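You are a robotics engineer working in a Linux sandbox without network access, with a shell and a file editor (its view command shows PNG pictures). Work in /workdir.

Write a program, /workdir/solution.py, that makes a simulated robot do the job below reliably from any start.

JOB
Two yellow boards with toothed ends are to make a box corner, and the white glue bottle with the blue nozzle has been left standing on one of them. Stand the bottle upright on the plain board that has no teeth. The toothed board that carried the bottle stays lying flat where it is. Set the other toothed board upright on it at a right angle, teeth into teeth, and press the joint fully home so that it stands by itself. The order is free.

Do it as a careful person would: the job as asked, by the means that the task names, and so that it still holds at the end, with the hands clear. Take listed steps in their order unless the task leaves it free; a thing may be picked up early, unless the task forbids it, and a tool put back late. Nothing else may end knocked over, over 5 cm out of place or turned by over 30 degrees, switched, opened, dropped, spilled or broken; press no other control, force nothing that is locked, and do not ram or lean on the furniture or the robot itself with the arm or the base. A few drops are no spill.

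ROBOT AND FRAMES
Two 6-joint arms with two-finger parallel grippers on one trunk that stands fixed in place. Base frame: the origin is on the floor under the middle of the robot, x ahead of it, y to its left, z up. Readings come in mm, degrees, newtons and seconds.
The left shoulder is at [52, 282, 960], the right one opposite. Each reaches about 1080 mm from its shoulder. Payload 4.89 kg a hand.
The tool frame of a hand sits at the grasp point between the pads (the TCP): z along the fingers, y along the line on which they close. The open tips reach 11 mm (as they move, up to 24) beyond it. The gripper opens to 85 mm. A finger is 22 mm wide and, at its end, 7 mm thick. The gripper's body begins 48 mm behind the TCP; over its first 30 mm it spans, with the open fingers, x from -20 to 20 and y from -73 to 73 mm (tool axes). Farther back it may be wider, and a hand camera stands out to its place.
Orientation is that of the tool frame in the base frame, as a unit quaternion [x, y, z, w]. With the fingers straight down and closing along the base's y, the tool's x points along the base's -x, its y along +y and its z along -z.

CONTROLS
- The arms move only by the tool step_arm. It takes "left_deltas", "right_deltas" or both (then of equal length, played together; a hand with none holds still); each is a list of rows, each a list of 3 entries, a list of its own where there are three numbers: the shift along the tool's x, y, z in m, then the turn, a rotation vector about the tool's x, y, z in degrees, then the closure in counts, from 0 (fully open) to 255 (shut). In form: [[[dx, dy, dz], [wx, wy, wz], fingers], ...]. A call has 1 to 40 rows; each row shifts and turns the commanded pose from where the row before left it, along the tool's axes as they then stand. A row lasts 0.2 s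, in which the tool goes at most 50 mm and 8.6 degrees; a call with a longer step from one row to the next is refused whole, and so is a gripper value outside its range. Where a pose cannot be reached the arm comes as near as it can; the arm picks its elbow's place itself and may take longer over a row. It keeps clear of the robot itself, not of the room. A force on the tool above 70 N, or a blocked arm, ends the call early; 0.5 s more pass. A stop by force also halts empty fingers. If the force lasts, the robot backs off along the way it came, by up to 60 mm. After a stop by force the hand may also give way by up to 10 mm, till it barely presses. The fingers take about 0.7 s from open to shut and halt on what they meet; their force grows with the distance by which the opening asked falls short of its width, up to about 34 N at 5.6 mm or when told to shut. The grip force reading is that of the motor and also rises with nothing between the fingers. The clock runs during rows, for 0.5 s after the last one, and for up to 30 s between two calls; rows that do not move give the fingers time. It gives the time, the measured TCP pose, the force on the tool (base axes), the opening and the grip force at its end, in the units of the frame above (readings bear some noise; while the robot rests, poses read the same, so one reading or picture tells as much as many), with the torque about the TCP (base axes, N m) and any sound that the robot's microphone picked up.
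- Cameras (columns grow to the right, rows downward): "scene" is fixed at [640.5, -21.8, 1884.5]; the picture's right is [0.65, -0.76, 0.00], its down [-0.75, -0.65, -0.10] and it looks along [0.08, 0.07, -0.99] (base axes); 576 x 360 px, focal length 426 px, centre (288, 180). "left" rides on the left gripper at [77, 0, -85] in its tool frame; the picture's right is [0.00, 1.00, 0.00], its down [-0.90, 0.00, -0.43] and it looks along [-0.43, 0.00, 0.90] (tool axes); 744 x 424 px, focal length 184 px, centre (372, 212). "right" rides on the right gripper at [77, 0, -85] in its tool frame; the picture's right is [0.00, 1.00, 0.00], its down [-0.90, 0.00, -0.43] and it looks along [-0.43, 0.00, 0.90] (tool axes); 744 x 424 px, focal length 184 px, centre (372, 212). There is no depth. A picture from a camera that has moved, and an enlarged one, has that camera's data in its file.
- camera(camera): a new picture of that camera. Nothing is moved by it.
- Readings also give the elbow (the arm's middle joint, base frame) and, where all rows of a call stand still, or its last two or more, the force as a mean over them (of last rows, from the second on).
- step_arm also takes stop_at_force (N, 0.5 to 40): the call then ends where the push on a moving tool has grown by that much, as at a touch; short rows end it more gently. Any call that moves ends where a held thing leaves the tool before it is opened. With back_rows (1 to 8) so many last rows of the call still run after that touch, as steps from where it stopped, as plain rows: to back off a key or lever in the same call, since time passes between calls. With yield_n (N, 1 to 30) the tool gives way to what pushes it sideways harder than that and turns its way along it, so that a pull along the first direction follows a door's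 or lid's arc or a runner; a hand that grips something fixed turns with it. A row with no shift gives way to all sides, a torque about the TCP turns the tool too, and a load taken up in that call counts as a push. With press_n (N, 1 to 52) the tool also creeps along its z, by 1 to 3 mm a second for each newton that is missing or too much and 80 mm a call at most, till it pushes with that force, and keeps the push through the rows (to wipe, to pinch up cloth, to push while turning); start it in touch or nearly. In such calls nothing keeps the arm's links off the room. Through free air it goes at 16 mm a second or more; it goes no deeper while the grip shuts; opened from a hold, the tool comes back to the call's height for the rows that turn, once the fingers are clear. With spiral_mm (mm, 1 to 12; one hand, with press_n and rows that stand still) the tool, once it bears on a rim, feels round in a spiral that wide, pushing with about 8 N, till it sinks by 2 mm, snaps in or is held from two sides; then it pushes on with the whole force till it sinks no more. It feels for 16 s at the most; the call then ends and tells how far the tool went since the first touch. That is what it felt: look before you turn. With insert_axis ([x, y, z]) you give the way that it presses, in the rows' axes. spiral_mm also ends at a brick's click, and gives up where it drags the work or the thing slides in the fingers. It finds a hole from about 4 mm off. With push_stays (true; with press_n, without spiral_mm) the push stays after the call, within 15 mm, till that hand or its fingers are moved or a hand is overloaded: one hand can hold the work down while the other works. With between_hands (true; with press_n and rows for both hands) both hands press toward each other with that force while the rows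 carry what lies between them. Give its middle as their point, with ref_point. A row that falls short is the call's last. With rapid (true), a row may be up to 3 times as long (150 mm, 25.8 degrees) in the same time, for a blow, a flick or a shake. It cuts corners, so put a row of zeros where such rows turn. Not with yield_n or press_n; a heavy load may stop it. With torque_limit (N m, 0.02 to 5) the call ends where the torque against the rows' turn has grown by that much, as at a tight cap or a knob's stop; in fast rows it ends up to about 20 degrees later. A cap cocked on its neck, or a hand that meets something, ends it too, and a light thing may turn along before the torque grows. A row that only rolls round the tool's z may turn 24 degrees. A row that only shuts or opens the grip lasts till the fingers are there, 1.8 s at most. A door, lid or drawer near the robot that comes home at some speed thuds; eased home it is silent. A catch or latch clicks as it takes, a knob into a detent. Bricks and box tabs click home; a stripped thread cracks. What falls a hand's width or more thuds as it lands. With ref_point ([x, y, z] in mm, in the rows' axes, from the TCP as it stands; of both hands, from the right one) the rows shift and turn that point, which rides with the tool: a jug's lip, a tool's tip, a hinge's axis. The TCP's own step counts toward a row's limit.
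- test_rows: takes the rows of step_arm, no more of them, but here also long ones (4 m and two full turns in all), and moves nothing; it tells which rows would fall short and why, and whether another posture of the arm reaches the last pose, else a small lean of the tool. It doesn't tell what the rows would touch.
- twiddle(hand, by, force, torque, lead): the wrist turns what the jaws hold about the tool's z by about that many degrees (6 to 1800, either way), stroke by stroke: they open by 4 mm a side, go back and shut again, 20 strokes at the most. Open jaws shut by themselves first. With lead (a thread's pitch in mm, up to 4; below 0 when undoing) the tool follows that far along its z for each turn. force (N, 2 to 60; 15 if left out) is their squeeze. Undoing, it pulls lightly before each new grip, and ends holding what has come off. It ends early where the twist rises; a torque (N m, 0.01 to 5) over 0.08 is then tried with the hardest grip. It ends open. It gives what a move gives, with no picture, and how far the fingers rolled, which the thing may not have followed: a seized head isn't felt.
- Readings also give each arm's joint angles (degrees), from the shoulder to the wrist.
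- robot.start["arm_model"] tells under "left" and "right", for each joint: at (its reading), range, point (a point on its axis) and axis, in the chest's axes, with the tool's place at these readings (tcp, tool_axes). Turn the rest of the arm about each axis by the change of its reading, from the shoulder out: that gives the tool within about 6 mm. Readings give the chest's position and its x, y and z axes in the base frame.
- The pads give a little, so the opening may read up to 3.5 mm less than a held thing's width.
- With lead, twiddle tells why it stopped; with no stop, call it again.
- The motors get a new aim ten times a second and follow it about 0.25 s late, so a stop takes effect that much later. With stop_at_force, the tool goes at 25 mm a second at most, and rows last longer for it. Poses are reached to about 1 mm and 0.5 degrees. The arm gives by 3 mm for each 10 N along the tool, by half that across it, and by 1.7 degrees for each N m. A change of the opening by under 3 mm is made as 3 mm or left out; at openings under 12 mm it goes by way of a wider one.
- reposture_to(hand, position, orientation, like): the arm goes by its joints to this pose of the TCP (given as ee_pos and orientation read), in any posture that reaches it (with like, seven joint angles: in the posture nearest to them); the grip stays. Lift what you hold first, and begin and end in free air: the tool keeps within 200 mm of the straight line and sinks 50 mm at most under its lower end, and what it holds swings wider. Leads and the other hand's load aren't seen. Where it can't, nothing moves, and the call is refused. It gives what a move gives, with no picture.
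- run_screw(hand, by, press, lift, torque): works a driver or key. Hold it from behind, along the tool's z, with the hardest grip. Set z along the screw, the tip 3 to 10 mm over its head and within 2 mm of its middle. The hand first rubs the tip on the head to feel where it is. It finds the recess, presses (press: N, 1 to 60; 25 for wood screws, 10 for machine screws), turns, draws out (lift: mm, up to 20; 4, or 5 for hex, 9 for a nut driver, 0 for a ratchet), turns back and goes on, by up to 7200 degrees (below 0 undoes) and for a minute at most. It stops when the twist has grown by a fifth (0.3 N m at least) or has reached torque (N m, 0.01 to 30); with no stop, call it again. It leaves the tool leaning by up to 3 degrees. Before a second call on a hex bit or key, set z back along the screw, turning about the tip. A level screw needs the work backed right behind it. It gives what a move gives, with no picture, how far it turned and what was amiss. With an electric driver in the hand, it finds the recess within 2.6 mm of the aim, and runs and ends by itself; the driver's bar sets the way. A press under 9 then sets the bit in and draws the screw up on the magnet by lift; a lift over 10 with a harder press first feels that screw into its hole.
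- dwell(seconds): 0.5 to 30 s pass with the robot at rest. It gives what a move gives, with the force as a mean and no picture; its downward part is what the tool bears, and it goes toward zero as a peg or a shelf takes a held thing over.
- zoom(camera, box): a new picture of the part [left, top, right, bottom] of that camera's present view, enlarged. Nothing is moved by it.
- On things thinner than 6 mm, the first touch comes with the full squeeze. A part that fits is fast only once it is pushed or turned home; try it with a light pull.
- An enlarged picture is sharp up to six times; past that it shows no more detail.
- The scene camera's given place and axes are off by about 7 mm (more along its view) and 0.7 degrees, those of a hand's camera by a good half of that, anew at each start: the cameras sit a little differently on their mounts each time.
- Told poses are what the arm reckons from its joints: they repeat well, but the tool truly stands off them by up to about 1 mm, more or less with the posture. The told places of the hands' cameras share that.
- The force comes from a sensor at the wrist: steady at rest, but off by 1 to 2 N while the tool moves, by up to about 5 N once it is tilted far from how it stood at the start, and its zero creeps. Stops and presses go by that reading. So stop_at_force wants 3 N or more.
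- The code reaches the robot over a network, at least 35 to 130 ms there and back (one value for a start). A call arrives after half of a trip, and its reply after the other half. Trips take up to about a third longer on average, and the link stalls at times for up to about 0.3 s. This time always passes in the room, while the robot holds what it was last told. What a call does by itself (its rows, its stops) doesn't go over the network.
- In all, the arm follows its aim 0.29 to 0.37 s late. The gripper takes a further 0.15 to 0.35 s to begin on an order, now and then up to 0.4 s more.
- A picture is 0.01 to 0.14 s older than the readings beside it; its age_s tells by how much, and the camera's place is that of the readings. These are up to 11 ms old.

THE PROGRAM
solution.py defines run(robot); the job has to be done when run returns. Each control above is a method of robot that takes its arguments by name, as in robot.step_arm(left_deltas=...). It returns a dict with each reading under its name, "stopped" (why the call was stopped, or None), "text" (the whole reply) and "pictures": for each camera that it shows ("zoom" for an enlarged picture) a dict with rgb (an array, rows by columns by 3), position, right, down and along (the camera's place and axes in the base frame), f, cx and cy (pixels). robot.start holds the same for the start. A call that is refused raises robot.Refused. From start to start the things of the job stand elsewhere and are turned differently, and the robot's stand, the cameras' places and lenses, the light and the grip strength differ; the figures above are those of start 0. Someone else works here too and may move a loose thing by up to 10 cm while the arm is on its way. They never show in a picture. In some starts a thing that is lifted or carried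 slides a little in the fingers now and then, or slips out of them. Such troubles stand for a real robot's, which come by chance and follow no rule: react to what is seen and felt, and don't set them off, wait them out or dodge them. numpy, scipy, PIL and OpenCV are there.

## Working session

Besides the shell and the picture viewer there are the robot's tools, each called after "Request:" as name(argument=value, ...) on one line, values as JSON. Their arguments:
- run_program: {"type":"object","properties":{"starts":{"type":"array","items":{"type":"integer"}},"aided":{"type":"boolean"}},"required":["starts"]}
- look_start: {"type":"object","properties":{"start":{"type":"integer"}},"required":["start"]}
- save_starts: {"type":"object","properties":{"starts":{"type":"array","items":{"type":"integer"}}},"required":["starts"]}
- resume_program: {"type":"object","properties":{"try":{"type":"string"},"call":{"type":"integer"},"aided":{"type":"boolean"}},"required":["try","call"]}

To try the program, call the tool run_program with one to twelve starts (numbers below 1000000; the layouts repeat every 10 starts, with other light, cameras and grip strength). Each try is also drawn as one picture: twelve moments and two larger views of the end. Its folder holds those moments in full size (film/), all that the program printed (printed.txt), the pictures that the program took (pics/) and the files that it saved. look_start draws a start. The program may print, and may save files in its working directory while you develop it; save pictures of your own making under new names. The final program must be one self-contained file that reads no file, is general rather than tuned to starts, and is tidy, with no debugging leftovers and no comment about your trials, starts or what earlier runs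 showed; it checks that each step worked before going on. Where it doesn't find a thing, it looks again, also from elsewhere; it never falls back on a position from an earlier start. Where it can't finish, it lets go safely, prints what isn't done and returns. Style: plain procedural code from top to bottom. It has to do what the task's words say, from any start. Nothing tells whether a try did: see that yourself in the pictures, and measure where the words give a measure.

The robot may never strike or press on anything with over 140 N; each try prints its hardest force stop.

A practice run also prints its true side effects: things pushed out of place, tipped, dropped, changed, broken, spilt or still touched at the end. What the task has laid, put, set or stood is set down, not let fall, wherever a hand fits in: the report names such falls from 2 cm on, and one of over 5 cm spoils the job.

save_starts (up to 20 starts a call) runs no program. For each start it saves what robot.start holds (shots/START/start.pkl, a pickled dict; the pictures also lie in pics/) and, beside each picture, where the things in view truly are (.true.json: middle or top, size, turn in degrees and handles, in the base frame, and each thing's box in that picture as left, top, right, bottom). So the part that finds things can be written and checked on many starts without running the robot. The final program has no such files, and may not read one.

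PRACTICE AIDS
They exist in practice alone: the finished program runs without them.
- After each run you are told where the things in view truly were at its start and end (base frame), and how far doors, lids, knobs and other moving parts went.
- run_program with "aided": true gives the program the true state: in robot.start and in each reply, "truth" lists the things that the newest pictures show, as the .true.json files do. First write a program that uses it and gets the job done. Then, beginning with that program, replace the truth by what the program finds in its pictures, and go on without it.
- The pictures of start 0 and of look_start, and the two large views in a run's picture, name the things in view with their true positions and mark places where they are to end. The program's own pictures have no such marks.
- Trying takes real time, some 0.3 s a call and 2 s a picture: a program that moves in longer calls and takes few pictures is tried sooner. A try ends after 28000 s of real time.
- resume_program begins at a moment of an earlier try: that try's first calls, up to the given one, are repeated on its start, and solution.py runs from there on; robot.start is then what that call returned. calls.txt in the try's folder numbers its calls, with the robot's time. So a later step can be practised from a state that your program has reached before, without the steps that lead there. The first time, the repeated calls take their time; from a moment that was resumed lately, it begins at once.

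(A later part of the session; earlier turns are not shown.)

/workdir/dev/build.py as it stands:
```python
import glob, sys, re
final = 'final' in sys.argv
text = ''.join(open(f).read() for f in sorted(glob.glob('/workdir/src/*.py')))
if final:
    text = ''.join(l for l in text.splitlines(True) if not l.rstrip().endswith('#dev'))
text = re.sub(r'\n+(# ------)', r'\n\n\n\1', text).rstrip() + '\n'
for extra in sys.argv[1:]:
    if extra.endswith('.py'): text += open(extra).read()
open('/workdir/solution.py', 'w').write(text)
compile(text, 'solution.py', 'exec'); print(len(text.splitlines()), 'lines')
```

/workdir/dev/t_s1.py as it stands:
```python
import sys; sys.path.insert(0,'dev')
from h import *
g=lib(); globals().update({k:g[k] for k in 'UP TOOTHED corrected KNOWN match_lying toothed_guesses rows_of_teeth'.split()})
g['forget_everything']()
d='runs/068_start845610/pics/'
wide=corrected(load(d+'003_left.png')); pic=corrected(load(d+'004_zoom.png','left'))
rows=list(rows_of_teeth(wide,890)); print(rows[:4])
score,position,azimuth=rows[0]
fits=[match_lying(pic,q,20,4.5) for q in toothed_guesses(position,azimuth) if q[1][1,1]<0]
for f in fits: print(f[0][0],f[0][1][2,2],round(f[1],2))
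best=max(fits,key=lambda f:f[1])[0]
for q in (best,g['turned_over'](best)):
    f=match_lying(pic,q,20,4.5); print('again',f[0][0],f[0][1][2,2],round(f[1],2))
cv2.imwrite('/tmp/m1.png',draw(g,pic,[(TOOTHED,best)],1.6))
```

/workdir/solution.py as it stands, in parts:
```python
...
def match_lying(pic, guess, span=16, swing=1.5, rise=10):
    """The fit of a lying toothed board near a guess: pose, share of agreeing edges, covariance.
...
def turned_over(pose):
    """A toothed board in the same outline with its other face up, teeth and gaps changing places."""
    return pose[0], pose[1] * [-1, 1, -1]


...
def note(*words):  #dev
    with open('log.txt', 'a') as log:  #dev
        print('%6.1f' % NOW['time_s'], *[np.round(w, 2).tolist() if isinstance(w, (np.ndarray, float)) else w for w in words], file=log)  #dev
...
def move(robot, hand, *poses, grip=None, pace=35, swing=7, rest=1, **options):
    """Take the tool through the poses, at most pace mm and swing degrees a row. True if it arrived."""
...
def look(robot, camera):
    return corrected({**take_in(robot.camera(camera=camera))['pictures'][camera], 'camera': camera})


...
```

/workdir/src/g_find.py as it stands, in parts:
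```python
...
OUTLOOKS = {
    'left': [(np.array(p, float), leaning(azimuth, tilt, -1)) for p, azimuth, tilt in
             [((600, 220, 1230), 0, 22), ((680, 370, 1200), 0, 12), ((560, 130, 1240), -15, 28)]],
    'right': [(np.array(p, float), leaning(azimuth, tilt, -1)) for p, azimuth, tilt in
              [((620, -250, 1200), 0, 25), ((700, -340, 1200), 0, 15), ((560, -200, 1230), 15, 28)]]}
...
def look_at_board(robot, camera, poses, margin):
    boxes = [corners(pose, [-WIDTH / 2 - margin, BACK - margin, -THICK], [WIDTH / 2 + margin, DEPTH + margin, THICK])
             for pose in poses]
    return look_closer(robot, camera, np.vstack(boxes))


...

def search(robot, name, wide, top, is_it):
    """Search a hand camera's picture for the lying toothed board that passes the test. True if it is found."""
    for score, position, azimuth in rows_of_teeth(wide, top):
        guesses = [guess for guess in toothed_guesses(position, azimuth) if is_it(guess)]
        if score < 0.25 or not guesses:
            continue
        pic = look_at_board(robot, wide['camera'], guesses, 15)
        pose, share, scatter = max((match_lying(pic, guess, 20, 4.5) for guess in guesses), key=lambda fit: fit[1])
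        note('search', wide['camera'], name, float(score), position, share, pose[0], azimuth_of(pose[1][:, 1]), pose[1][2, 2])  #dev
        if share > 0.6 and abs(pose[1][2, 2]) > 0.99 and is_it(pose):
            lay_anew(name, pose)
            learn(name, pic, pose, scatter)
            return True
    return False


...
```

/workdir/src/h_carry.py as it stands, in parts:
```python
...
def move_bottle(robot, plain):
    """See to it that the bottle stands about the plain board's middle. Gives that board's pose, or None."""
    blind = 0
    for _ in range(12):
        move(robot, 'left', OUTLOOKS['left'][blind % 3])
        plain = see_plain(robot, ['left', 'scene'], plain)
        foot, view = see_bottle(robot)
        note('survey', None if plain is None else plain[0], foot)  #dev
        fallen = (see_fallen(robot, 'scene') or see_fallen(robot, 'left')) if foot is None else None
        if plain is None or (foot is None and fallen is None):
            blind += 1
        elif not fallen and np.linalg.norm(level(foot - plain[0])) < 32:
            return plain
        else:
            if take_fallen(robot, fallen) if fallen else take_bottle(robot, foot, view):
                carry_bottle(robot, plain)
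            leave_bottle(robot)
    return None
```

View /tmp/m1.png

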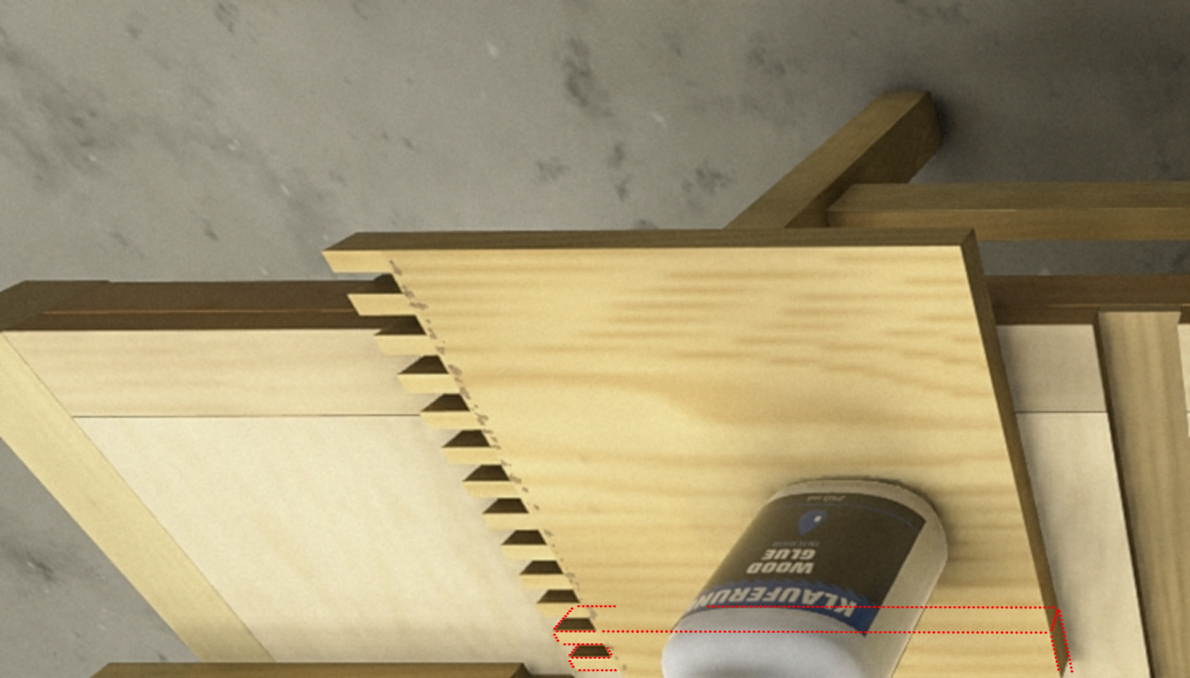

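```bash
cd /workdir && sed -i 's/rows\[0\]/rows[1]/' dev/t_s1.py && python3 dev/t_s1.py && python3 - <<'EOF'
def sub(p, old, new):
    s=open(p).read(); assert s.count(old)==1,(p,old); open(p,'w').write(s.replace(old,new))
sub('src/g_find.py', '''def search(robot, name, wide, top, is_it):''', '''def match_guesses(robot, camera, guesses):
    """A close picture of a lying toothed board and its best fit from rough guesses. A weak fit aims a second look."""
    for _ in range(2):
        pic = look_at_board(robot, camera, guesses, 15)
        pose, share, scatter = max((match_lying(pic, guess, 20, 4.5) for guess in guesses), key=lambda fit: fit[1])
        if share > 0.75:
            break
        guesses = [pose, turned_over(pose)]
    return pic, pose, share, scatter


def search(robot, name, wide, top, is_it):''')
sub('src/g_find.py', '''        pic = look_at_board(robot, wide['camera'], guesses, 15)
        pose, share, scatter = max((match_lying(pic, guess, 20, 4.5) for guess in guesses), key=lambda fit: fit[1])
        note(''', '''        pic, pose, share, scatter = match_guesses(robot, wide['camera'], guesses)
        note(''')
sub('src/h_carry.py', '''    for _ in range(12):
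        move(robot, 'left', OUTLOOKS['left'][blind % 3])
''', '''    for _ in range(20):
        move(robot, 'left', OUTLOOKS['left'][blind % 3])
''')
EOF
python3 dev/build.py final && awk 'length>120' solution.py; python3 dev/build.py; grep -B3 -A3 " search .* 0\.[2-5][0-9] \[" runs/0[4-6]*/log.txt | grep " search " | cut -c1-170
```

```text
[(np.float32(0.42789677), array([ 856.  , -116.  ,  880.48]), 0.0), (np.float32(0.40224496), array([660.  , -84.  , 880.48]), 0.0), (np.float32(0.23493214), array([570.  , 324.  , 880.48]), 6.0)]
[687.69 -94.35 867.06] 0.9999393185631154 0.62
[680.13 -91.21 869.52] -0.9999616879220328 0.39
again [700.29 -93.85 867.14] 0.9998866989755121 0.92
again [706.97 -94.26 866.53] -0.9999268359672662 0.72
1394 lines
1416 lines
runs/040_start223/log.txt:   3.5 search left flat 0.55 [692.0, -100.0, 880.48] 0.85 [700.29, -102.89, 879.88] -89.71 1.0
runs/040_start223/log.txt:   7.0 search right loose 0.58 [868.0, -142.0, 877.73] 0.96 [866.77, -140.87, 877.06] 89.95 1.0
runs/040_start225/log.txt:   3.4 search left flat 0.47 [692.0, -160.0, 880.48] 0.85 [697.44, -157.52, 884.83] -89.85 1.0
runs/040_start226/log.txt:   3.7 search left flat 0.52 [746.0, -58.0, 880.48] 0.89 [749.31, -55.13, 885.56] -89.54 1.0
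runs/040_start226/log.txt:   6.9 search right loose 0.58 [916.0, -88.0, 882.2] 0.99 [914.37, -87.58, 881.71] 90.25 1.0
runs/040_start227/log.txt:   3.5 search left flat 0.55 [686.0, -98.0, 880.48] 0.87 [696.3, -102.79, 875.65] -90.03 1.0
runs/040_start227/log.txt:   6.9 search right loose 0.58 [864.0, -138.0, 877.53] 0.96 [863.63, -137.73, 876.96] 89.92 1.0
runs/040_start228/log.txt:   3.9 search left flat 0.48 [744.0, -58.0, 880.48] 0.78 [745.36, -55.45, 886.22] -89.75 1.0
runs/040_start228/log.txt:   7.1 search right loose 0.56 [918.0, -90.0, 879.62] 0.95 [916.76, -89.94, 878.93] 90.08 1.0
runs/040_start229/log.txt:   4.0 search left flat 0.55 [696.0, -98.0, 880.48] 0.9 [700.76, -100.88, 878.25] -90.0 1.0
runs/040_start230/log.txt:   3.4 search left flat 0.55 [684.0, -104.0, 880.48] 0.88 [692.4, -105.78, 879.84] -89.98 1.0
runs/040_start230/log.txt:   6.3 search right loose 0.56 [866.0, -142.0, 878.53] 0.94 [865.92, -140.65, 877.65] 90.12 1.0
runs/040_start231/log.txt:   3.3 search left flat 0.54 [690.0, -148.0, 880.48] 0.89 [698.62, -149.56, 879.32] -89.6 1.0
runs/040_start232/log.txt:   3.3 search left flat 0.56 [736.0, -102.0, 880.48] 0.89 [740.37, -103.01, 881.81] -89.59 1.0
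runs/040_start232/log.txt:   6.4 search right loose 0.36 [908.0, -138.0, 879.77] 0.87 [908.0, -137.26, 879.27] 90.07 1.0
runs/040_start233/log.txt:   3.4 search left flat 0.55 [694.0, -96.0, 880.48] 0.89 [699.32, -100.32, 875.45] -90.01 1.0
runs/040_start234/log.txt:   3.6 search left flat 0.43 [640.0, -146.0, 880.48] 0.9 [644.59, -154.37, 871.56] -90.35 1.0
runs/040_start234/log.txt:   7.1 search right loose 0.59 [816.0, -192.0, 874.22] 0.93 [814.05, -191.27, 873.57] 89.68 1.0
runs/041_start235/log.txt:   3.9 search left flat 0.54 [690.0, -154.0, 880.48] 0.86 [697.4, -157.03, 879.38] -90.42 1.0
runs/041_start236/log.txt:   3.7 search left flat 0.55 [742.0, -48.0, 880.48] 0.91 [753.01, -50.62, 876.72] -89.59 1.0
runs/041_start236/log.txt:   7.0 search right loose 0.48 [920.0, -90.0, 877.62] 0.94 [918.47, -89.05, 877.32] 90.14 1.0
runs/041_start237/log.txt:   3.3 search left flat 0.52 [690.0, -110.0, 880.48] 0.87 [694.66, -106.42, 886.3] -90.1 1.0
runs/041_start238/log.txt:   3.3 search left flat 0.57 [736.0, -46.0, 880.48] 0.86 [747.55, -50.78, 876.36] -90.19 1.0
runs/041_start238/log.txt:   6.5 search right loose 0.58 [918.0, -92.0, 880.29] 0.97 [917.02, -91.93, 879.47] 89.73 1.0
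runs/041_start239/log.txt:   3.5 search left flat 0.56 [700.0, -104.0, 880.48] 0.9 [704.41, -106.01, 877.74] -89.79 1.0
runs/041_start239/log.txt:   6.7 search right loose 0.58 [872.0, -142.0, 880.71] 0.97 [870.52, -142.54, 880.45] 90.11 1.0
runs/041_start240/log.txt:   3.9 search left flat 0.54 [692.0, -108.0, 880.48] 0.85 [697.26, -107.57, 883.55] -90.15 1.0
runs/041_start240/log.txt:   7.3 search right loose 0.59 [868.0, -142.0, 874.84] 0.96 [866.52, -141.83, 874.42] 89.89 1.0
runs/041_start241/log.txt:   3.4 search left flat 0.49 [688.0, -144.0, 880.48] 0.91 [699.51, -151.47, 873.29] -90.22 1.0
runs/041_start242/log.txt:   3.5 search left flat 0.51 [740.0, -96.0, 880.48] 0.88 [753.45, -104.38, 871.29] -89.93 1.0
runs/041_start242/log.txt:   6.6 search right loose 0.56 [918.0, -144.0, 877.0] 0.98 [917.33, -142.66, 876.42] 89.69 1.0
runs/041_start243/log.txt:   3.3 search left flat 0.52 [690.0, -94.0, 880.48] 0.92 [695.84, -97.91, 875.79] -90.22 1.0
runs/041_start244/log.txt:   3.5 search left flat 0.49 [642.0, -150.0, 880.48] 0.92 [645.23, -152.64, 878.79] -89.96 1.0
runs/041_start245/log.txt:   3.5 search left flat 0.54 [684.0, -154.0, 880.48] 0.9 [692.07, -156.25, 880.25] -89.83 1.0
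runs/041_start245/log.txt:   6.6 search right loose 0.45 [864.0, -190.0, 878.39] 0.88 [862.77, -189.64, 878.32] 90.06 1.0
runs/041_start246/log.txt:   3.8 search left flat 0.58 [738.0, -58.0, 880.48] 0.91 [745.63, -58.92, 879.17] -89.7 1.0
runs/041_start246/log.txt:   6.7 search right loose 0.58 [912.0, -94.0, 877.3] 0.97 [912.19, -94.12, 876.49] 90.05 1.0
runs/042_start247/log.txt:   3.4 search left flat 0.54 [690.0, -96.0, 880.48] 0.88 [700.19, -100.97, 876.12] -89.79 1.0
runs/042_start247/log.txt:   6.7 search right loose 0.59 [870.0, -144.0, 874.91] 0.98 [868.1, -143.25, 874.45] 89.93 1.0
runs/042_start248/log.txt:   3.8 search left flat 0.57 [738.0, -42.0, 880.48] 0.86 [750.01, -47.14, 875.42] -89.67 1.0
runs/042_start248/log.txt:   6.8 search right loose 0.57 [916.0, -90.0, 876.28] 0.98 [916.08, -89.58, 875.54] 89.94 1.0
runs/042_start249/log.txt:   3.8 search left flat 0.55 [692.0, -104.0, 880.48] 0.89 [697.32, -103.51, 883.42] -90.3 1.0
runs/042_start249/log.txt:   7.0 search right loose 0.58 [868.0, -140.0, 878.22] 0.97 [867.37, -139.56, 877.32] 89.9 1.0
runs/042_start250/log.txt:   3.6 search left flat 0.52 [684.0, -98.0, 880.48] 0.85 [695.82, -106.18, 872.44] -90.46 1.0
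runs/042_start251/log.txt:   3.3 search left flat 0.45 [680.0, -168.0, 880.48] 0.87 [689.09, -159.48, 890.04] -90.17 1.0
runs/042_start252/log.txt:   3.7 search left flat 0.57 [754.0, -102.0, 880.48] 0.91 [759.55, -103.79, 879.63] -89.57 1.0
runs/042_start252/log.txt:   6.9 search right loose 0.49 [918.0, -142.0, 879.14] 0.95 [917.81, -141.97, 878.66] 89.7 1.0
runs/042_start253/log.txt:   3.6 search left flat 0.43 [696.0, -92.0, 880.48] 0.9 [698.79, -100.91, 868.85] -89.84 1.0
runs/042_start253/log.txt:   7.1 search right loose 0.49 [868.0, -138.0, 876.78] 0.95 [866.11, -138.69, 876.42] 89.99 1.0
runs/042_start254/log.txt:   3.5 search left flat 0.48 [648.0, -150.0, 880.48] 0.93 [655.28, -150.83, 881.2] -90.18 1.0
runs/042_start255/log.txt:   3.4 search left flat 0.54 [690.0, -156.0, 880.48] 0.86 [696.88, -157.64, 880.39] -90.03 1.0
runs/042_start255/log.txt:   6.7 search right loose 0.56 [862.0, -192.0, 880.4] 0.91 [860.23, -192.65, 879.86] 89.79 1.0
runs/042_start256/log.txt:   4.1 search left flat 0.58 [742.0, -50.0, 880.48] 0.85 [751.47, -52.86, 878.77] -89.8 1.0
runs/042_start256/log.txt:   7.7 search right loose 0.54 [918.0, -88.0, 878.03] 0.98 [917.16, -88.4, 878.05] 90.06 1.0
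runs/042_start257/log.txt:   3.5 search left flat 0.54 [690.0, -98.0, 880.48] 0.92 [697.94, -98.94, 880.25] -89.96 1.0
runs/042_start257/log.txt:   6.8 search right loose 0.57 [864.0, -138.0, 882.31] 0.95 [862.88, -138.62, 881.7] 89.89 1.0
runs/042_start258/log.txt:   3.4 search left flat 0.56 [738.0, -56.0, 880.48] 0.88 [748.64, -57.84, 878.22] -89.66 1.0
runs/042_start258/log.txt:   6.6 search right loose 0.57 [918.0, -94.0, 879.43] 0.99 [918.04, -93.91, 878.66] 90.07 1.0
runs/043_start259/log.txt:   3.3 search left flat 0.44 [670.0, -100.0, 880.48] 0.89 [697.53, -108.76, 869.85] -90.3 1.0
runs/043_start259/log.txt:   6.4 search right loose 0.53 [868.0, -144.0, 877.69] 0.93 [866.43, -142.77, 877.26] 90.15 1.0
runs/043_start260/log.txt:   3.4 search left flat 0.57 [692.0, -100.0, 880.48] 0.9 [696.42, -102.57, 878.85] -89.96 1.0
runs/043_start261/log.txt:   3.6 search left flat 0.53 [690.0, -150.0, 880.48] 0.91 [699.73, -153.87, 878.37] -90.14 1.0
runs/043_start262/log.txt:   3.9 search left flat 0.56 [734.0, -102.0, 880.48] 0.83 [742.6, -103.92, 878.67] -90.13 1.0
runs/043_start262/log.txt:   6.9 search right loose 0.53 [914.0, -140.0, 879.91] 0.96 [912.67, -140.85, 879.29] 89.85 1.0
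runs/043_start263/log.txt:   3.3 search left flat 0.48 [690.0, -92.0, 880.48] 0.86 [696.55, -100.19, 870.75] -89.81 1.0
runs/043_start264/log.txt:   3.5 search left flat 0.51 [642.0, -150.0, 880.48] 0.86 [645.61, -154.58, 875.58] -90.36 1.0
runs/043_start265/log.txt:   3.3 search left flat 0.52 [692.0, -154.0, 880.48] 0.8 [700.27, -154.93, 880.82] -89.92 1.0
runs/043_start266/log.txt:   3.5 search left flat 0.57 [736.0, -56.0, 880.48] 0.9 [746.4, -58.81, 877.58] -90.18 1.0
runs/043_start266/log.txt:   6.7 search right loose 0.56 [916.0, -92.0, 878.67] 0.95 [915.09, -90.56, 878.37] 89.93 1.0
runs/043_start267/log.txt:   3.8 search left flat 0.52 [688.0, -100.0, 880.48] 0.83 [698.31, -104.94, 874.65] -90.3 1.0
runs/043_start267/log.txt:   7.5 search right loose 0.54 [872.0, -142.0, 875.03] 0.89 [869.51, -142.4, 874.39] 89.83 1.0
runs/043_start268/log.txt:   3.3 search left flat 0.58 [742.0, -48.0, 880.48] 0.87 [747.74, -49.52, 880.21] -90.21 1.0
runs/043_start268/log.txt:   6.3 search right loose 0.52 [914.0, -88.0, 878.93] 0.97 [913.77, -88.27, 878.11] 89.78 1.0
runs/043_start269/log.txt:   4.0 search left flat 0.52 [684.0, -98.0, 880.48] 0.81 [690.91, -99.92, 878.92] -89.95 1.0
runs/043_start270/log.txt:   3.4 search left flat 0.52 [690.0, -94.0, 880.48] 0.91 [696.58, -100.73, 873.65] -89.99 1.0
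runs/044_start1271/log.txt:   3.6 search left flat 0.45 [692.0, -158.0, 880.48] 0.88 [701.38, -154.15, 887.43] -89.63 1.0
runs/044_start1272/log.txt:   3.3 search left flat 0.57 [742.0, -106.0, 880.48] 0.87 [750.75, -107.59, 879.33] -90.02 1.0
runs/044_start1272/log.txt:   6.5 search right loose 0.31 [918.0, -144.0, 874.79] 0.86 [917.97, -143.03, 874.33] 89.83 1.0
runs/044_start1273/log.txt:   3.7 search left flat 0.55 [694.0, -98.0, 880.48] 0.84 [704.42, -102.39, 876.31] -89.71 1.0
runs/044_start1273/log.txt:   7.3 search right loose 0.58 [868.0, -140.0, 878.56] 0.98 [866.5, -140.3, 878.36] 90.15 1.0
runs/044_start1274/log.txt:   3.5 search left flat 0.46 [640.0, -156.0, 880.48] 0.92 [641.65, -160.32, 877.66] -90.2 1.0
runs/044_start1275/log.txt:   3.4 search left flat 0.54 [684.0, -154.0, 880.48] 0.85 [692.48, -156.3, 878.68] -90.28 1.0
runs/044_start1275/log.txt:   7.0 search right loose 0.57 [866.0, -192.0, 877.01] 0.91 [864.26, -191.94, 876.8] 89.88 1.0
runs/044_start1276/log.txt:   3.8 search left flat 0.55 [742.0, -62.0, 880.48] 0.9 [745.41, -60.03, 885.68] -90.16 1.0
runs/044_start1276/log.txt:   7.3 search right loose 0.53 [916.0, -92.0, 879.22] 0.94 [914.67, -91.55, 878.36] 89.91 1.0
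runs/044_start1277/log.txt:   3.8 search left flat 0.56 [688.0, -104.0, 880.48] 0.89 [694.5, -104.59, 881.16] -89.86 1.0
runs/044_start1278/log.txt:   3.8 search left flat 0.54 [736.0, -52.0, 880.48] 0.84 [747.37, -56.62, 874.4] -90.3 1.0
runs/044_start1278/log.txt:   6.9 search right loose 0.41 [918.0, -92.0, 876.76] 0.92 [916.47, -92.02, 876.39] 89.51 1.0
runs/044_start1279/log.txt:   3.7 search left flat 0.51 [692.0, -94.0, 880.48] 0.92 [697.48, -100.22, 874.22] -90.23 1.0
runs/044_start1279/log.txt:   7.2 search right loose 0.59 [868.0, -140.0, 874.5] 0.94 [866.66, -140.38, 873.89] 89.79 1.0
runs/044_start1280/log.txt:   3.5 search left flat 0.54 [682.0, -100.0, 880.48] 0.86 [691.09, -104.3, 877.3] -90.24 1.0
runs/044_start1280/log.txt:   6.9 search right loose 0.51 [864.0, -140.0, 879.55] 0.95 [861.85, -138.97, 879.02] 89.8 1.0
runs/044_start1281/log.txt:   3.6 search left flat 0.43 [692.0, -144.0, 880.48] 0.91 [693.96, -153.43, 871.64] -90.2 1.0
runs/044_start1281/log.txt:   7.0 search right loose 0.59 [868.0, -190.0, 874.85] 0.95 [866.36, -189.08, 874.74] 90.15 1.0
runs/044_start1282/log.txt:   3.4 search left flat 0.58 [740.0, -102.0, 880.48] 0.9 [744.68, -103.39, 879.69] -90.36 1.0
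runs/044_start1282/log.txt:   6.7 search right loose 0.53 [918.0, -140.0, 876.87] 0.95 [917.15, -138.77, 875.74] 89.93 1.0
runs/045_start50283/log.txt:   3.3 search left flat 0.56 [692.0, -102.0, 880.48] 0.91 [699.75, -103.89, 880.31] -89.57 1.0
runs/045_start50284/log.txt:   3.9 search left flat 0.47 [648.0, -144.0, 880.48] 0.86 [652.08, -152.13, 873.37] -89.85 1.0
runs/045_start50285/log.txt:   3.6 search left flat 0.49 [700.0, -146.0, 880.48] 0.9 [706.05, -154.58, 872.54] -89.68 1.0
runs/045_start50285/log.txt:   7.0 search right loose 0.59 [870.0, -192.0, 874.99] 0.95 [869.05, -191.24, 874.35] 90.05 1.0
runs/045_start50286/log.txt:   3.6 search left flat 0.56 [744.0, -58.0, 880.48] 0.92 [747.64, -56.4, 883.52] -90.02 1.0
runs/045_start50286/log.txt:   7.1 search right loose 0.32 [918.0, -92.0, 877.27] 0.9 [918.02, -90.93, 876.69] 90.03 1.0
runs/045_start50287/log.txt:   3.9 search left flat 0.55 [694.0, -102.0, 880.48] 0.84 [703.17, -105.07, 877.5] -90.19 1.0
runs/045_start50287/log.txt:   7.6 search right loose 0.54 [870.0, -142.0, 873.66] 0.92 [869.07, -142.7, 873.35] 89.72 1.0
runs/045_start50288/log.txt:   3.4 search left flat 0.56 [744.0, -56.0, 880.48] 0.88 [746.62, -55.72, 883.73] -89.84 1.0
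runs/045_start50288/log.txt:   6.7 search right loose 0.52 [916.0, -92.0, 878.22] 0.93 [914.79, -91.17, 877.66] 90.06 1.0
runs/045_start50289/log.txt:   3.4 search left flat 0.53 [694.0, -106.0, 880.48] 0.93 [700.42, -105.52, 883.08] -90.05 1.0
runs/045_start50289/log.txt:   6.8 search right loose 0.58 [870.0, -142.0, 876.82] 0.96 [870.19, -140.84, 876.22] 89.9 1.0
runs/045_start50290/log.txt:   3.5 search left flat 0.54 [684.0, -98.0, 880.48] 0.87 [693.48, -102.39, 876.58] -90.22 1.0
runs/045_start50291/log.txt:   3.4 search left flat 0.52 [686.0, -152.0, 880.48] 0.88 [693.15, -153.21, 879.99] -89.65 1.0
runs/045_start50292/log.txt:   3.8 search left flat 0.53 [748.0, -104.0, 880.48] 0.78 [752.71, -105.33, 880.34] -90.17 1.0
runs/045_start50292/log.txt:   7.0 search right loose 0.56 [918.0, -142.0, 874.84] 0.96 [917.31, -141.33, 874.29] 89.85 1.0
runs/045_start50293/log.txt:   3.5 search left flat 0.52 [692.0, -98.0, 880.48] 0.9 [697.99, -103.93, 873.24] -90.12 1.0
runs/045_start50293/log.txt:   7.0 search right loose 0.57 [866.0, -142.0, 874.37] 0.96 [864.49, -141.54, 873.36] 89.9 1.0
runs/046_start1271/log.txt:   3.6 search left flat 0.45 [692.0, -158.0, 880.48] 0.88 [701.37, -154.15, 887.44] -89.63 1.0
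runs/046_start1274/log.txt:   3.5 search left flat 0.46 [640.0, -156.0, 880.48] 0.92 [641.65, -160.32, 877.67] -90.2 1.0
runs/046_start1276/log.txt:   3.8 search left flat 0.54 [744.0, -62.0, 880.48] 0.9 [745.34, -60.02, 885.92] -90.17 1.0
runs/046_start1276/log.txt:   7.0 search right loose 0.53 [916.0, -92.0, 879.52] 0.97 [914.73, -91.66, 879.17] 89.87 1.0
runs/046_start1278/log.txt:   3.8 search left flat 0.54 [736.0, -52.0, 880.48] 0.85 [747.46, -56.6, 874.44] -90.3 1.0
runs/046_start1278/log.txt:   6.9 search right loose 0.41 [918.0, -92.0, 876.81] 0.92 [916.55, -91.95, 876.37] 89.51 1.0
runs/046_start128/log.txt:   3.6 search left flat 0.59 [736.0, -56.0, 880.48] 0.89 [745.87, -58.95, 878.15] -89.99 1.0
< truncated lines 129-269 >
...0.87 [694.61, -154.52, 879.56] -90.02 1.0
runs/054_start302/log.txt:   3.7 search left flat 0.53 [742.0, -94.0, 880.48] 0.79 [754.68, -100.38, 875.05] -89.78 1.0
runs/054_start302/log.txt:   7.1 search right loose 0.57 [918.0, -138.0, 874.61] 0.97 [918.24, -138.24, 874.0] 89.98 1.0
runs/054_start303/log.txt:   3.5 search left flat 0.55 [688.0, -104.0, 880.48] 0.9 [695.02, -103.75, 883.01] -89.74 1.0
runs/054_start304/log.txt:   3.7 search left flat 0.51 [644.0, -148.0, 880.48] 0.87 [646.51, -150.01, 880.78] -89.42 1.0
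runs/054_start305/log.txt:   3.6 search left flat 0.52 [696.0, -150.0, 880.48] 0.86 [702.09, -156.85, 874.44] -90.15 1.0
runs/054_start306/log.txt:   3.7 search left flat 0.54 [740.0, -54.0, 880.48] 0.83 [741.98, -52.65, 885.01] -89.69 1.0
runs/054_start306/log.txt:   7.1 search right loose 0.56 [914.0, -92.0, 882.75] 0.96 [913.39, -90.96, 882.18] 90.11 1.0
runs/054_start307/log.txt:   3.6 search left flat 0.55 [694.0, -102.0, 880.48] 0.93 [701.28, -103.23, 880.63] -89.4 1.0
runs/054_start307/log.txt:   6.9 search right loose 0.56 [870.0, -138.0, 879.43] 0.85 [867.45, -137.23, 879.38] 90.4 1.0
runs/054_start308/log.txt:   3.7 search left flat 0.57 [742.0, -48.0, 880.48] 0.82 [748.31, -50.7, 879.12] -89.65 1.0
runs/054_start308/log.txt:   6.9 search right loose 0.58 [916.0, -90.0, 877.87] 0.99 [915.4, -89.86, 877.35] 90.06 1.0
runs/054_start309/log.txt:   3.8 search left flat 0.53 [692.0, -94.0, 880.48] 0.88 [697.02, -98.78, 875.45] -90.25 1.0
runs/054_start309/log.txt:   7.4 search right loose 0.59 [866.0, -140.0, 879.09] 0.96 [866.29, -139.2, 878.13] 89.96 1.0
runs/054_start310/log.txt:   3.3 search left flat 0.56 [696.0, -112.0, 880.48] 0.89 [699.43, -111.55, 881.76] -90.05 1.0
runs/054_start310/log.txt:   6.4 search right loose 0.56 [868.0, -142.0, 877.63] 0.95 [866.86, -141.96, 877.31] 89.87 1.0
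runs/054_start311/log.txt:   3.3 search left flat 0.53 [692.0, -148.0, 880.48] 0.85 [700.74, -151.55, 876.95] -89.49 1.0
runs/055_start7312/log.txt:   3.4 search left flat 0.58 [742.0, -98.0, 880.48] 0.87 [747.26, -101.41, 878.75] -90.02 1.0
runs/055_start7312/log.txt:   6.7 search right loose 0.29 [918.0, -140.0, 877.79] 0.87 [917.3, -139.16, 877.64] 90.29 1.0
runs/055_start7313/log.txt:   3.6 search left flat 0.42 [738.0, -112.0, 880.48] 0.53 [710.02, -108.44, 888.0] -88.56 -1.0
runs/055_start7313/log.txt:   3.6 search left flat 0.39 [828.0, -154.0, 880.48] 0.38 [850.21, -141.07, 893.66] -89.88 -1.0
runs/055_start7313/log.txt:   3.6 search left flat 0.32 [600.0, -106.0, 880.48] 0.36 [618.92, -104.95, 891.04] -90.15 -1.0
runs/055_start7313/log.txt:   3.6 search left flat 0.32 [760.0, -132.0, 860.48] 0.25 [755.66, -114.4, 860.61] -76.88 -1.0
runs/055_start7313/log.txt-   3.6 search left flat 0.5 [694.0, -96.0, 900.48] 0.89 [702.09, -105.84, 890.57] -89.73 1.0
runs/055_start7314/log.txt:   3.4 search left flat 0.46 [650.0, -142.0, 880.48] 0.9 [653.6, -151.55, 871.28] -90.33 1.0
runs/055_start7315/log.txt:   7.5 search right loose 0.56 [868.0, -186.0, 877.77] 0.88 [867.7, -186.56, 877.04] 90.33 1.0
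runs/055_start7316/log.txt:   3.5 search left flat 0.54 [742.0, -56.0, 880.48] 0.8 [747.13, -57.92, 880.42] -90.57 1.0
runs/055_start7316/log.txt:   7.0 search right loose 0.57 [916.0, -90.0, 876.81] 0.97 [915.49, -89.45, 876.29] 90.02 1.0
runs/055_start7317/log.txt:   3.4 search left flat 0.54 [686.0, -98.0, 880.48] 0.88 [694.59, -100.59, 879.17] -89.95 1.0
runs/055_start7318/log.txt:   7.4 search right loose 0.59 [912.0, -90.0, 878.01] 0.99 [911.65, -89.68, 877.59] 90.19 1.0
runs/055_start7319/log.txt:   3.6 search left flat 0.55 [696.0, -106.0, 880.48] 0.85 [704.31, -106.79, 880.42] -89.41 1.0
runs/055_start7320/log.txt:   3.5 search left flat 0.54 [680.0, -98.0, 880.48] 0.87 [685.97, -97.16, 883.02] -89.92 1.0
runs/055_start7320/log.txt:   6.9 search right loose 0.58 [862.0, -138.0, 880.83] 0.99 [861.55, -136.42, 879.84] 90.14 1.0
runs/055_start7321/log.txt:   3.7 search left flat 0.54 [694.0, -146.0, 880.48] 0.85 [703.46, -150.09, 876.79] -89.61 1.0
runs/055_start7321/log.txt:   7.2 search right loose 0.54 [868.0, -190.0, 876.43] 0.95 [866.35, -190.6, 876.04] 89.93 1.0
runs/055_start7322/log.txt:   3.4 search left flat 0.54 [736.0, -96.0, 880.48] 0.79 [747.35, -100.01, 877.55] -90.18 1.0
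runs/055_start7323/log.txt:   3.4 search left flat 0.56 [694.0, -110.0, 880.48] 0.87 [702.86, -111.78, 880.13] -90.25 1.0
runs/055_start7323/log.txt:   6.9 search right loose 0.57 [870.0, -142.0, 875.29] 0.95 [869.34, -141.53, 874.74] 89.85 1.0
runs/058_start91535/log.txt:   3.3 search left flat 0.48 [686.0, -160.0, 880.48] 0.87 [691.01, -156.72, 885.38] -90.18 1.0
runs/058_start91535/log.txt:   6.7 search right loose 0.58 [862.0, -192.0, 880.34] 0.91 [860.67, -191.27, 880.01] 89.88 1.0
runs/060_start20/log.txt:   3.5 search left flat 0.55 [692.0, -98.0, 880.48] 0.87 [697.69, -101.03, 877.84] -90.03 1.0
runs/060_start20/log.txt:   7.1 search right loose 0.57 [868.0, -142.0, 880.02] 0.97 [867.32, -141.6, 879.53] 89.88 1.0
runs/060_start21/log.txt:   3.5 search left flat 0.53 [694.0, -144.0, 880.48] 0.84 [702.17, -147.22, 879.09] -89.52 1.0
runs/060_start21/log.txt:   7.0 search right loose 0.43 [866.0, -188.0, 875.61] 0.9 [865.5, -188.0, 874.95] 90.26 1.0
runs/060_start22/log.txt:   3.5 search left flat 0.53 [740.0, -106.0, 880.48] 0.78 [742.64, -104.28, 884.5] -90.03 1.0
runs/060_start22/log.txt:   6.8 search right loose 0.31 [914.0, -142.0, 879.7] 0.87 [913.85, -141.24, 879.5] 89.93 1.0
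runs/060_start23/log.txt:   3.5 search left flat 0.55 [698.0, -96.0, 880.48] 0.86 [709.67, -102.07, 873.66] -89.78 1.0
runs/060_start23/log.txt:   7.2 search right loose 0.59 [870.0, -142.0, 875.26] 0.99 [869.57, -140.88, 874.98] 89.97 1.0
runs/060_start24/log.txt:   3.4 search left flat 0.51 [642.0, -158.0, 880.48] 0.9 [642.73, -158.4, 880.8] -90.31 1.0
runs/060_start25/log.txt:   3.5 search left flat 0.52 [696.0, -164.0, 880.48] 0.88 [701.22, -161.96, 884.49] -89.79 1.0
runs/060_start26/log.txt:   3.4 search left flat 0.54 [746.0, -48.0, 880.48] 0.81 [753.61, -51.34, 875.43] -89.99 1.0
runs/060_start26/log.txt:   6.7 search right loose 0.57 [918.0, -90.0, 875.76] 0.99 [917.09, -90.22, 875.24] 89.95 1.0
runs/060_start27/log.txt:   3.6 search left flat 0.57 [692.0, -106.0, 880.48] 0.9 [698.86, -106.66, 881.43] -90.0 1.0
runs/060_start27/log.txt:   7.0 search right loose 0.58 [864.0, -142.0, 879.08] 1.0 [864.77, -140.72, 878.48] 89.9 1.0
runs/060_start28/log.txt:   3.8 search left flat 0.53 [738.0, -48.0, 880.48] 0.86 [751.93, -54.32, 872.2] -90.24 1.0
runs/060_start28/log.txt:   7.0 search right loose 0.57 [916.0, -90.0, 875.24] 0.98 [916.79, -88.5, 874.81] 89.94 1.0
runs/060_start29/log.txt:   3.6 search left flat 0.55 [682.0, -98.0, 880.48] 0.88 [689.72, -99.94, 879.59] -90.24 1.0
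runs/060_start29/log.txt:   7.2 search right loose 0.55 [864.0, -138.0, 878.53] 0.94 [862.72, -137.89, 877.58] 89.99 1.0
runs/061_start402/log.txt:   4.0 search left flat 0.58 [746.0, -100.0, 880.48] 0.9 [750.79, -101.9, 879.74] -90.14 1.0
runs/061_start402/log.txt:   7.5 search right loose 0.57 [922.0, -140.0, 878.41] 0.97 [920.87, -139.02, 877.68] 90.02 1.0
runs/061_start403/log.txt:   3.7 search left flat 0.53 [696.0, -102.0, 880.48] 0.91 [701.03, -105.95, 876.66] -89.7 1.0
runs/061_start403/log.txt:   7.0 search right loose 0.57 [866.0, -142.0, 878.35] 0.91 [865.21, -141.79, 878.32] 89.94 1.0
runs/061_start411/log.txt:   3.4 search left flat 0.52 [684.0, -152.0, 880.48] 0.86 [691.02, -152.04, 880.82] -90.31 1.0
runs/061_start62041/log.txt:   3.5 search left flat 0.53 [696.0, -156.0, 880.48] 0.87 [702.03, -155.74, 882.6] -89.8 1.0
runs/061_start62041/log.txt:   7.0 search right loose 0.51 [862.0, -192.0, 881.99] 0.92 [860.77, -191.29, 881.26] 89.81 1.0
runs/061_start62042/log.txt:   3.9 search left flat 0.57 [740.0, -102.0, 880.48] 0.86 [744.46, -103.16, 880.82] -89.93 1.0
runs/061_start62042/log.txt:   7.5 search right loose 0.57 [914.0, -140.0, 880.71] 0.99 [912.73, -140.15, 880.61] 89.99 1.0
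runs/061_start62051/log.txt:   3.5 search left flat 0.52 [682.0, -166.0, 880.48] 0.81 [687.69, -162.81, 885.0] -90.52 1.0
runs/061_start91532/log.txt:   3.9 search left flat 0.56 [734.0, -104.0, 880.48] 0.81 [743.82, -105.76, 879.32] -90.14 1.0
runs/061_start91532/log.txt:   7.4 search right loose 0.56 [918.0, -144.0, 878.95] 0.95 [916.63, -144.13, 878.5] 89.68 1.0
runs/061_start91539/log.txt:   3.6 search left flat 0.54 [692.0, -100.0, 880.48] 0.83 [698.79, -99.71, 881.77] -89.75 1.0
runs/066_start1274/log.txt:   3.5 search left flat 0.47 [640.0, -156.0, 880.48] 0.92 [641.58, -160.19, 877.7] -90.19 1.0
runs/066_start1274/log.txt:   7.2 search right loose 0.59 [814.0, -194.0, 878.06] 0.96 [813.06, -192.91, 877.2] 89.96 1.0
runs/066_start244/log.txt:   3.5 search left flat 0.49 [642.0, -150.0, 880.48] 0.91 [645.2, -152.28, 878.75] -89.95 1.0
runs/066_start247/log.txt:   3.4 search left flat 0.55 [690.0, -96.0, 880.48] 0.87 [700.2, -100.89, 876.07] -89.79 1.0
runs/066_start247/log.txt:   7.2 search right loose 0.58 [870.0, -144.0, 874.71] 0.95 [868.24, -143.18, 874.03] 89.94 1.0
runs/066_start402/log.txt:   4.0 search left flat 0.58 [746.0, -100.0, 880.48] 0.9 [750.79, -101.89, 879.76] -90.14 1.0
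runs/066_start402/log.txt:   7.5 search right loose 0.57 [922.0, -140.0, 878.55] 0.98 [921.03, -138.99, 878.06] 90.03 1.0
runs/066_start411/log.txt:   3.4 search left flat 0.52 [684.0, -152.0, 880.48] 0.86 [691.06, -152.05, 880.78] -90.31 1.0
runs/066_start62041/log.txt:   3.5 search left flat 0.53 [696.0, -156.0, 880.48] 0.87 [702.02, -155.6, 882.7] -89.8 1.0
runs/066_start62042/log.txt:   3.9 search left flat 0.57 [740.0, -102.0, 880.48] 0.85 [744.48, -103.11, 881.05] -89.94 1.0
runs/066_start62042/log.txt:   7.5 search right loose 0.59 [912.0, -140.0, 880.74] 0.99 [912.08, -140.37, 880.24] 90.0 1.0
runs/066_start62051/log.txt:   3.5 search left flat 0.53 [682.0, -166.0, 880.48] 0.82 [687.55, -162.66, 885.32] -90.52 1.0
runs/066_start7316/log.txt:   3.5 search left flat 0.56 [742.0, -56.0, 880.48] 0.8 [746.79, -58.07, 880.3] -90.59 1.0
runs/066_start7316/log.txt:   6.9 search right loose 0.59 [916.0, -90.0, 876.95] 0.97 [914.96, -89.45, 876.11] 90.01 1.0
runs/066_start91532/log.txt:   3.9 search left flat 0.56 [734.0, -104.0, 880.48] 0.84 [743.91, -105.69, 879.55] -90.13 1.0
runs/066_start91532/log.txt:   7.5 search right loose 0.57 [918.0, -144.0, 879.11] 0.95 [916.76, -144.0, 878.48] 89.69 1.0
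runs/066_start91535/log.txt:   3.3 search left flat 0.47 [686.0, -160.0, 880.48] 0.89 [690.98, -156.68, 885.33] -90.17 1.0
runs/066_start91535/log.txt:   6.7 search right loose 0.59 [862.0, -192.0, 880.38] 0.94 [860.39, -191.43, 879.47] 89.89 1.0
runs/066_start91539/log.txt:   3.6 search left flat 0.54 [692.0, -100.0, 880.48] 0.83 [698.81, -99.69, 881.86] -89.74 1.0
runs/067_start23100/log.txt:   3.4 search left flat 0.54 [692.0, -106.0, 880.48] 0.9 [696.68, -103.28, 884.92] -90.04 1.0
runs/067_start23101/log.txt:   3.5 search left flat 0.53 [690.0, -150.0, 880.48] 0.87 [696.05, -149.19, 883.07] -89.86 1.0
runs/067_start23102/log.txt:   3.5 search left flat 0.57 [750.0, -104.0, 880.48] 0.9 [760.11, -106.59, 877.81] -89.87 1.0
runs/067_start23102/log.txt:   7.2 search right loose 0.58 [922.0, -142.0, 873.41] 1.0 [921.58, -141.53, 872.11] 90.05 1.0
runs/067_start23103/log.txt:   3.5 search left flat 0.55 [690.0, -96.0, 880.48] 0.9 [697.99, -98.04, 879.38] -89.61 1.0
runs/067_start23103/log.txt:   7.4 search right loose 0.59 [866.0, -136.0, 875.71] 0.97 [866.04, -136.36, 874.93] 90.31 1.0
runs/067_start23104/log.txt:   3.6 search left flat 0.47 [642.0, -150.0, 880.48] 0.91 [651.19, -154.5, 875.44] -90.01 1.0
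runs/067_start23105/log.txt:   3.2 search left flat 0.51 [684.0, -158.0, 880.48] 0.84 [688.69, -154.6, 885.69] -90.19 1.0
runs/067_start23106/log.txt:   3.8 search left flat 0.56 [738.0, -56.0, 880.48] 0.87 [741.08, -54.34, 884.91] -90.28 1.0
runs/067_start23106/log.txt:   7.3 search right loose 0.58 [912.0, -92.0, 879.01] 0.99 [911.0, -92.04, 878.32] 89.89 1.0
runs/067_start23107/log.txt:   3.5 search left flat 0.55 [692.0, -104.0, 880.48] 0.92 [696.82, -104.82, 879.67] -89.75 1.0
runs/067_start23107/log.txt:   6.9 search right loose 0.59 [866.0, -142.0, 877.82] 0.96 [864.67, -141.93, 877.28] 90.15 1.0
runs/067_start23108/log.txt:   3.5 search left flat 0.59 [738.0, -54.0, 880.48] 0.87 [743.31, -53.59, 881.29] -89.78 1.0
runs/067_start23109/log.txt:   3.8 search left flat 0.55 [680.0, -104.0, 880.48] 0.89 [687.91, -106.24, 879.44] -89.81 1.0
runs/067_start23112/log.txt:   3.7 search left flat 0.52 [738.0, -94.0, 880.48] 0.83 [752.21, -102.13, 872.41] -89.83 1.0
runs/067_start23114/log.txt:   3.6 search left flat 0.48 [640.0, -146.0, 880.48] 0.88 [641.91, -147.13, 880.16] -90.25 1.0
runs/068_start845611/log.txt:   3.4 search left flat 0.54 [688.0, -148.0, 880.48] 0.87 [695.28, -150.31, 880.9] -89.99 1.0
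runs/068_start845612/log.txt:   4.0 search left flat 0.58 [728.0, -96.0, 880.48] 0.88 [739.09, -100.45, 876.83] -90.04 1.0
runs/068_start845613/log.txt:   3.3 search left flat 0.56 [688.0, -100.0, 880.48] 0.89 [696.67, -101.9, 880.43] -90.32 1.0
runs/068_start845613/log.txt:   6.7 search right loose 0.57 [866.0, -140.0, 878.17] 0.96 [865.69, -140.35, 877.55] 89.88 1.0
runs/068_start845614/log.txt:   3.5 search left flat 0.49 [646.0, -156.0, 880.48] 0.88 [651.84, -154.48, 884.21] -90.24 1.0
runs/068_start845614/log.txt:   7.1 search right loose 0.52 [818.0, -190.0, 880.08] 0.8 [816.22, -190.26, 878.96] 89.95 -1.0
runs/068_start845615/log.txt:   3.6 search left flat 0.48 [686.0, -146.0, 880.48] 0.87 [693.67, -154.96, 872.31] -90.12 1.0
runs/068_start845616/log.txt:   3.6 search left flat 0.56 [746.0, -50.0, 880.48] 0.87 [749.37, -49.18, 883.28] -89.79 1.0
runs/068_start845616/log.txt:   7.3 search right loose 0.59 [916.0, -94.0, 879.86] 0.99 [915.75, -92.16, 878.99] 90.06 1.0
runs/068_start845617/log.txt:   3.9 search left flat 0.54 [692.0, -100.0, 880.48] 0.89 [697.55, -103.21, 876.93] -90.07 1.0
runs/068_start845617/log.txt:   7.3 search right loose 0.53 [868.0, -142.0, 876.01] 0.94 [867.53, -141.97, 875.41] 89.86 1.0
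runs/068_start845618/log.txt:   3.4 search left flat 0.58 [740.0, -50.0, 880.48] 0.9 [746.83, -53.67, 877.81] -89.91 1.0
runs/068_start845618/log.txt:   7.3 search right loose 0.57 [916.0, -92.0, 876.11] 0.99 [915.21, -90.37, 875.49] 90.09 1.0
runs/068_start845619/log.txt:   4.3 search left flat 0.54 [698.0, -92.0, 880.48] 0.85 [708.95, -97.19, 874.8] -89.45 1.0
runs/068_start845622/log.txt:   3.7 search left flat 0.56 [732.0, -96.0, 880.48] 0.88 [741.07, -99.24, 878.35] -89.79 1.0
runs/068_start845622/log.txt:   7.2 search right loose 0.55 [912.0, -140.0, 883.07] 0.99 [912.2, -138.52, 882.16] 90.19 1.0
runs/068_start845627/log.txt:   3.4 search left flat 0.53 [680.0, -104.0, 880.48] 0.91 [684.23, -100.95, 886.15] -89.9 1.0
runs/068_start845627/log.txt:   7.2 search right loose 0.59 [858.0, -138.0, 880.87] 0.99 [857.65, -138.3, 879.87] 90.11 1.0
```

```bash
cd /workdir && ls && ls src dev | head -100 && wc -l solution.py && ls runs | tail -30
```

```text
dev
final_v12.py
m.png
m0.png
m1.png
pics
runs
shots
solution.py
src
src_v1
src_v10
src_v11
src_v12
src_v2
src_v3
src_v4
src_v5
src_v6
src_v7
src_v8
src_v9
start0
dev:
base.py
brief.py
build.py
capfit.py
capfit2.py
capview.py
close.pkl
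e1.py
e_lean.py
f1.py
f2.py
f3.py
f4.py
f5.py
f6.py
f7.py
f8.py
face.pkl
final_slides.py
fit.py
groove.py
h.py
held_sum.sh
kin.py
mont.py
mounts.pkl
reach_fallen.py
replay.py
scan.py
scan2.py
servo.py
show.py
sights.pkl
sights_res.pkl
slides.py
t1.py
t10.py
t11.py
t12.py
t13.py
t14.py
t15.py
t16.py
t17.py
t18.py
t19.py
t2.py
t20.py
t21.py
t22.py
t3.py
t4.py
t5.py
t6.py
t60.py
t61.py
t62.py
t63.py
t64.py
t65.py
t7.py
t8.py
t9.py
t_62042.py
t_close.py
t_close2.py
t_f2.py
t_face.py
t_face2.py
t_fallen.py
t_held.py
t_held2.py
t_held3.py
t_s1.py
t_spot.py
t_st1.py
t_st2.py
u.py
v2.py
x1.py
x2.py
x3.py

src:
a_head.py
b_edges.py
c_search.py
d_learn.py
e_bottle.py
f_arms.py
g_find.py
h_carry.py
i_join.py
j_run.py
1416 solution.py
066_start62042
066_start62051
066_start7316
066_start91532
066_start91535
066_start91539
067_start23100
067_start23101
067_start23102
067_start23103
067_start23104
067_start23105
067_start23106
067_start23107
067_start23108
067_start23109
067_start23112
067_start23114
068_start845610
068_start845611
068_start845612
068_start845613
068_start845614
068_start845615
068_start845616
068_start845617
068_start845618
068_start845619
068_start845622
068_start845627
```

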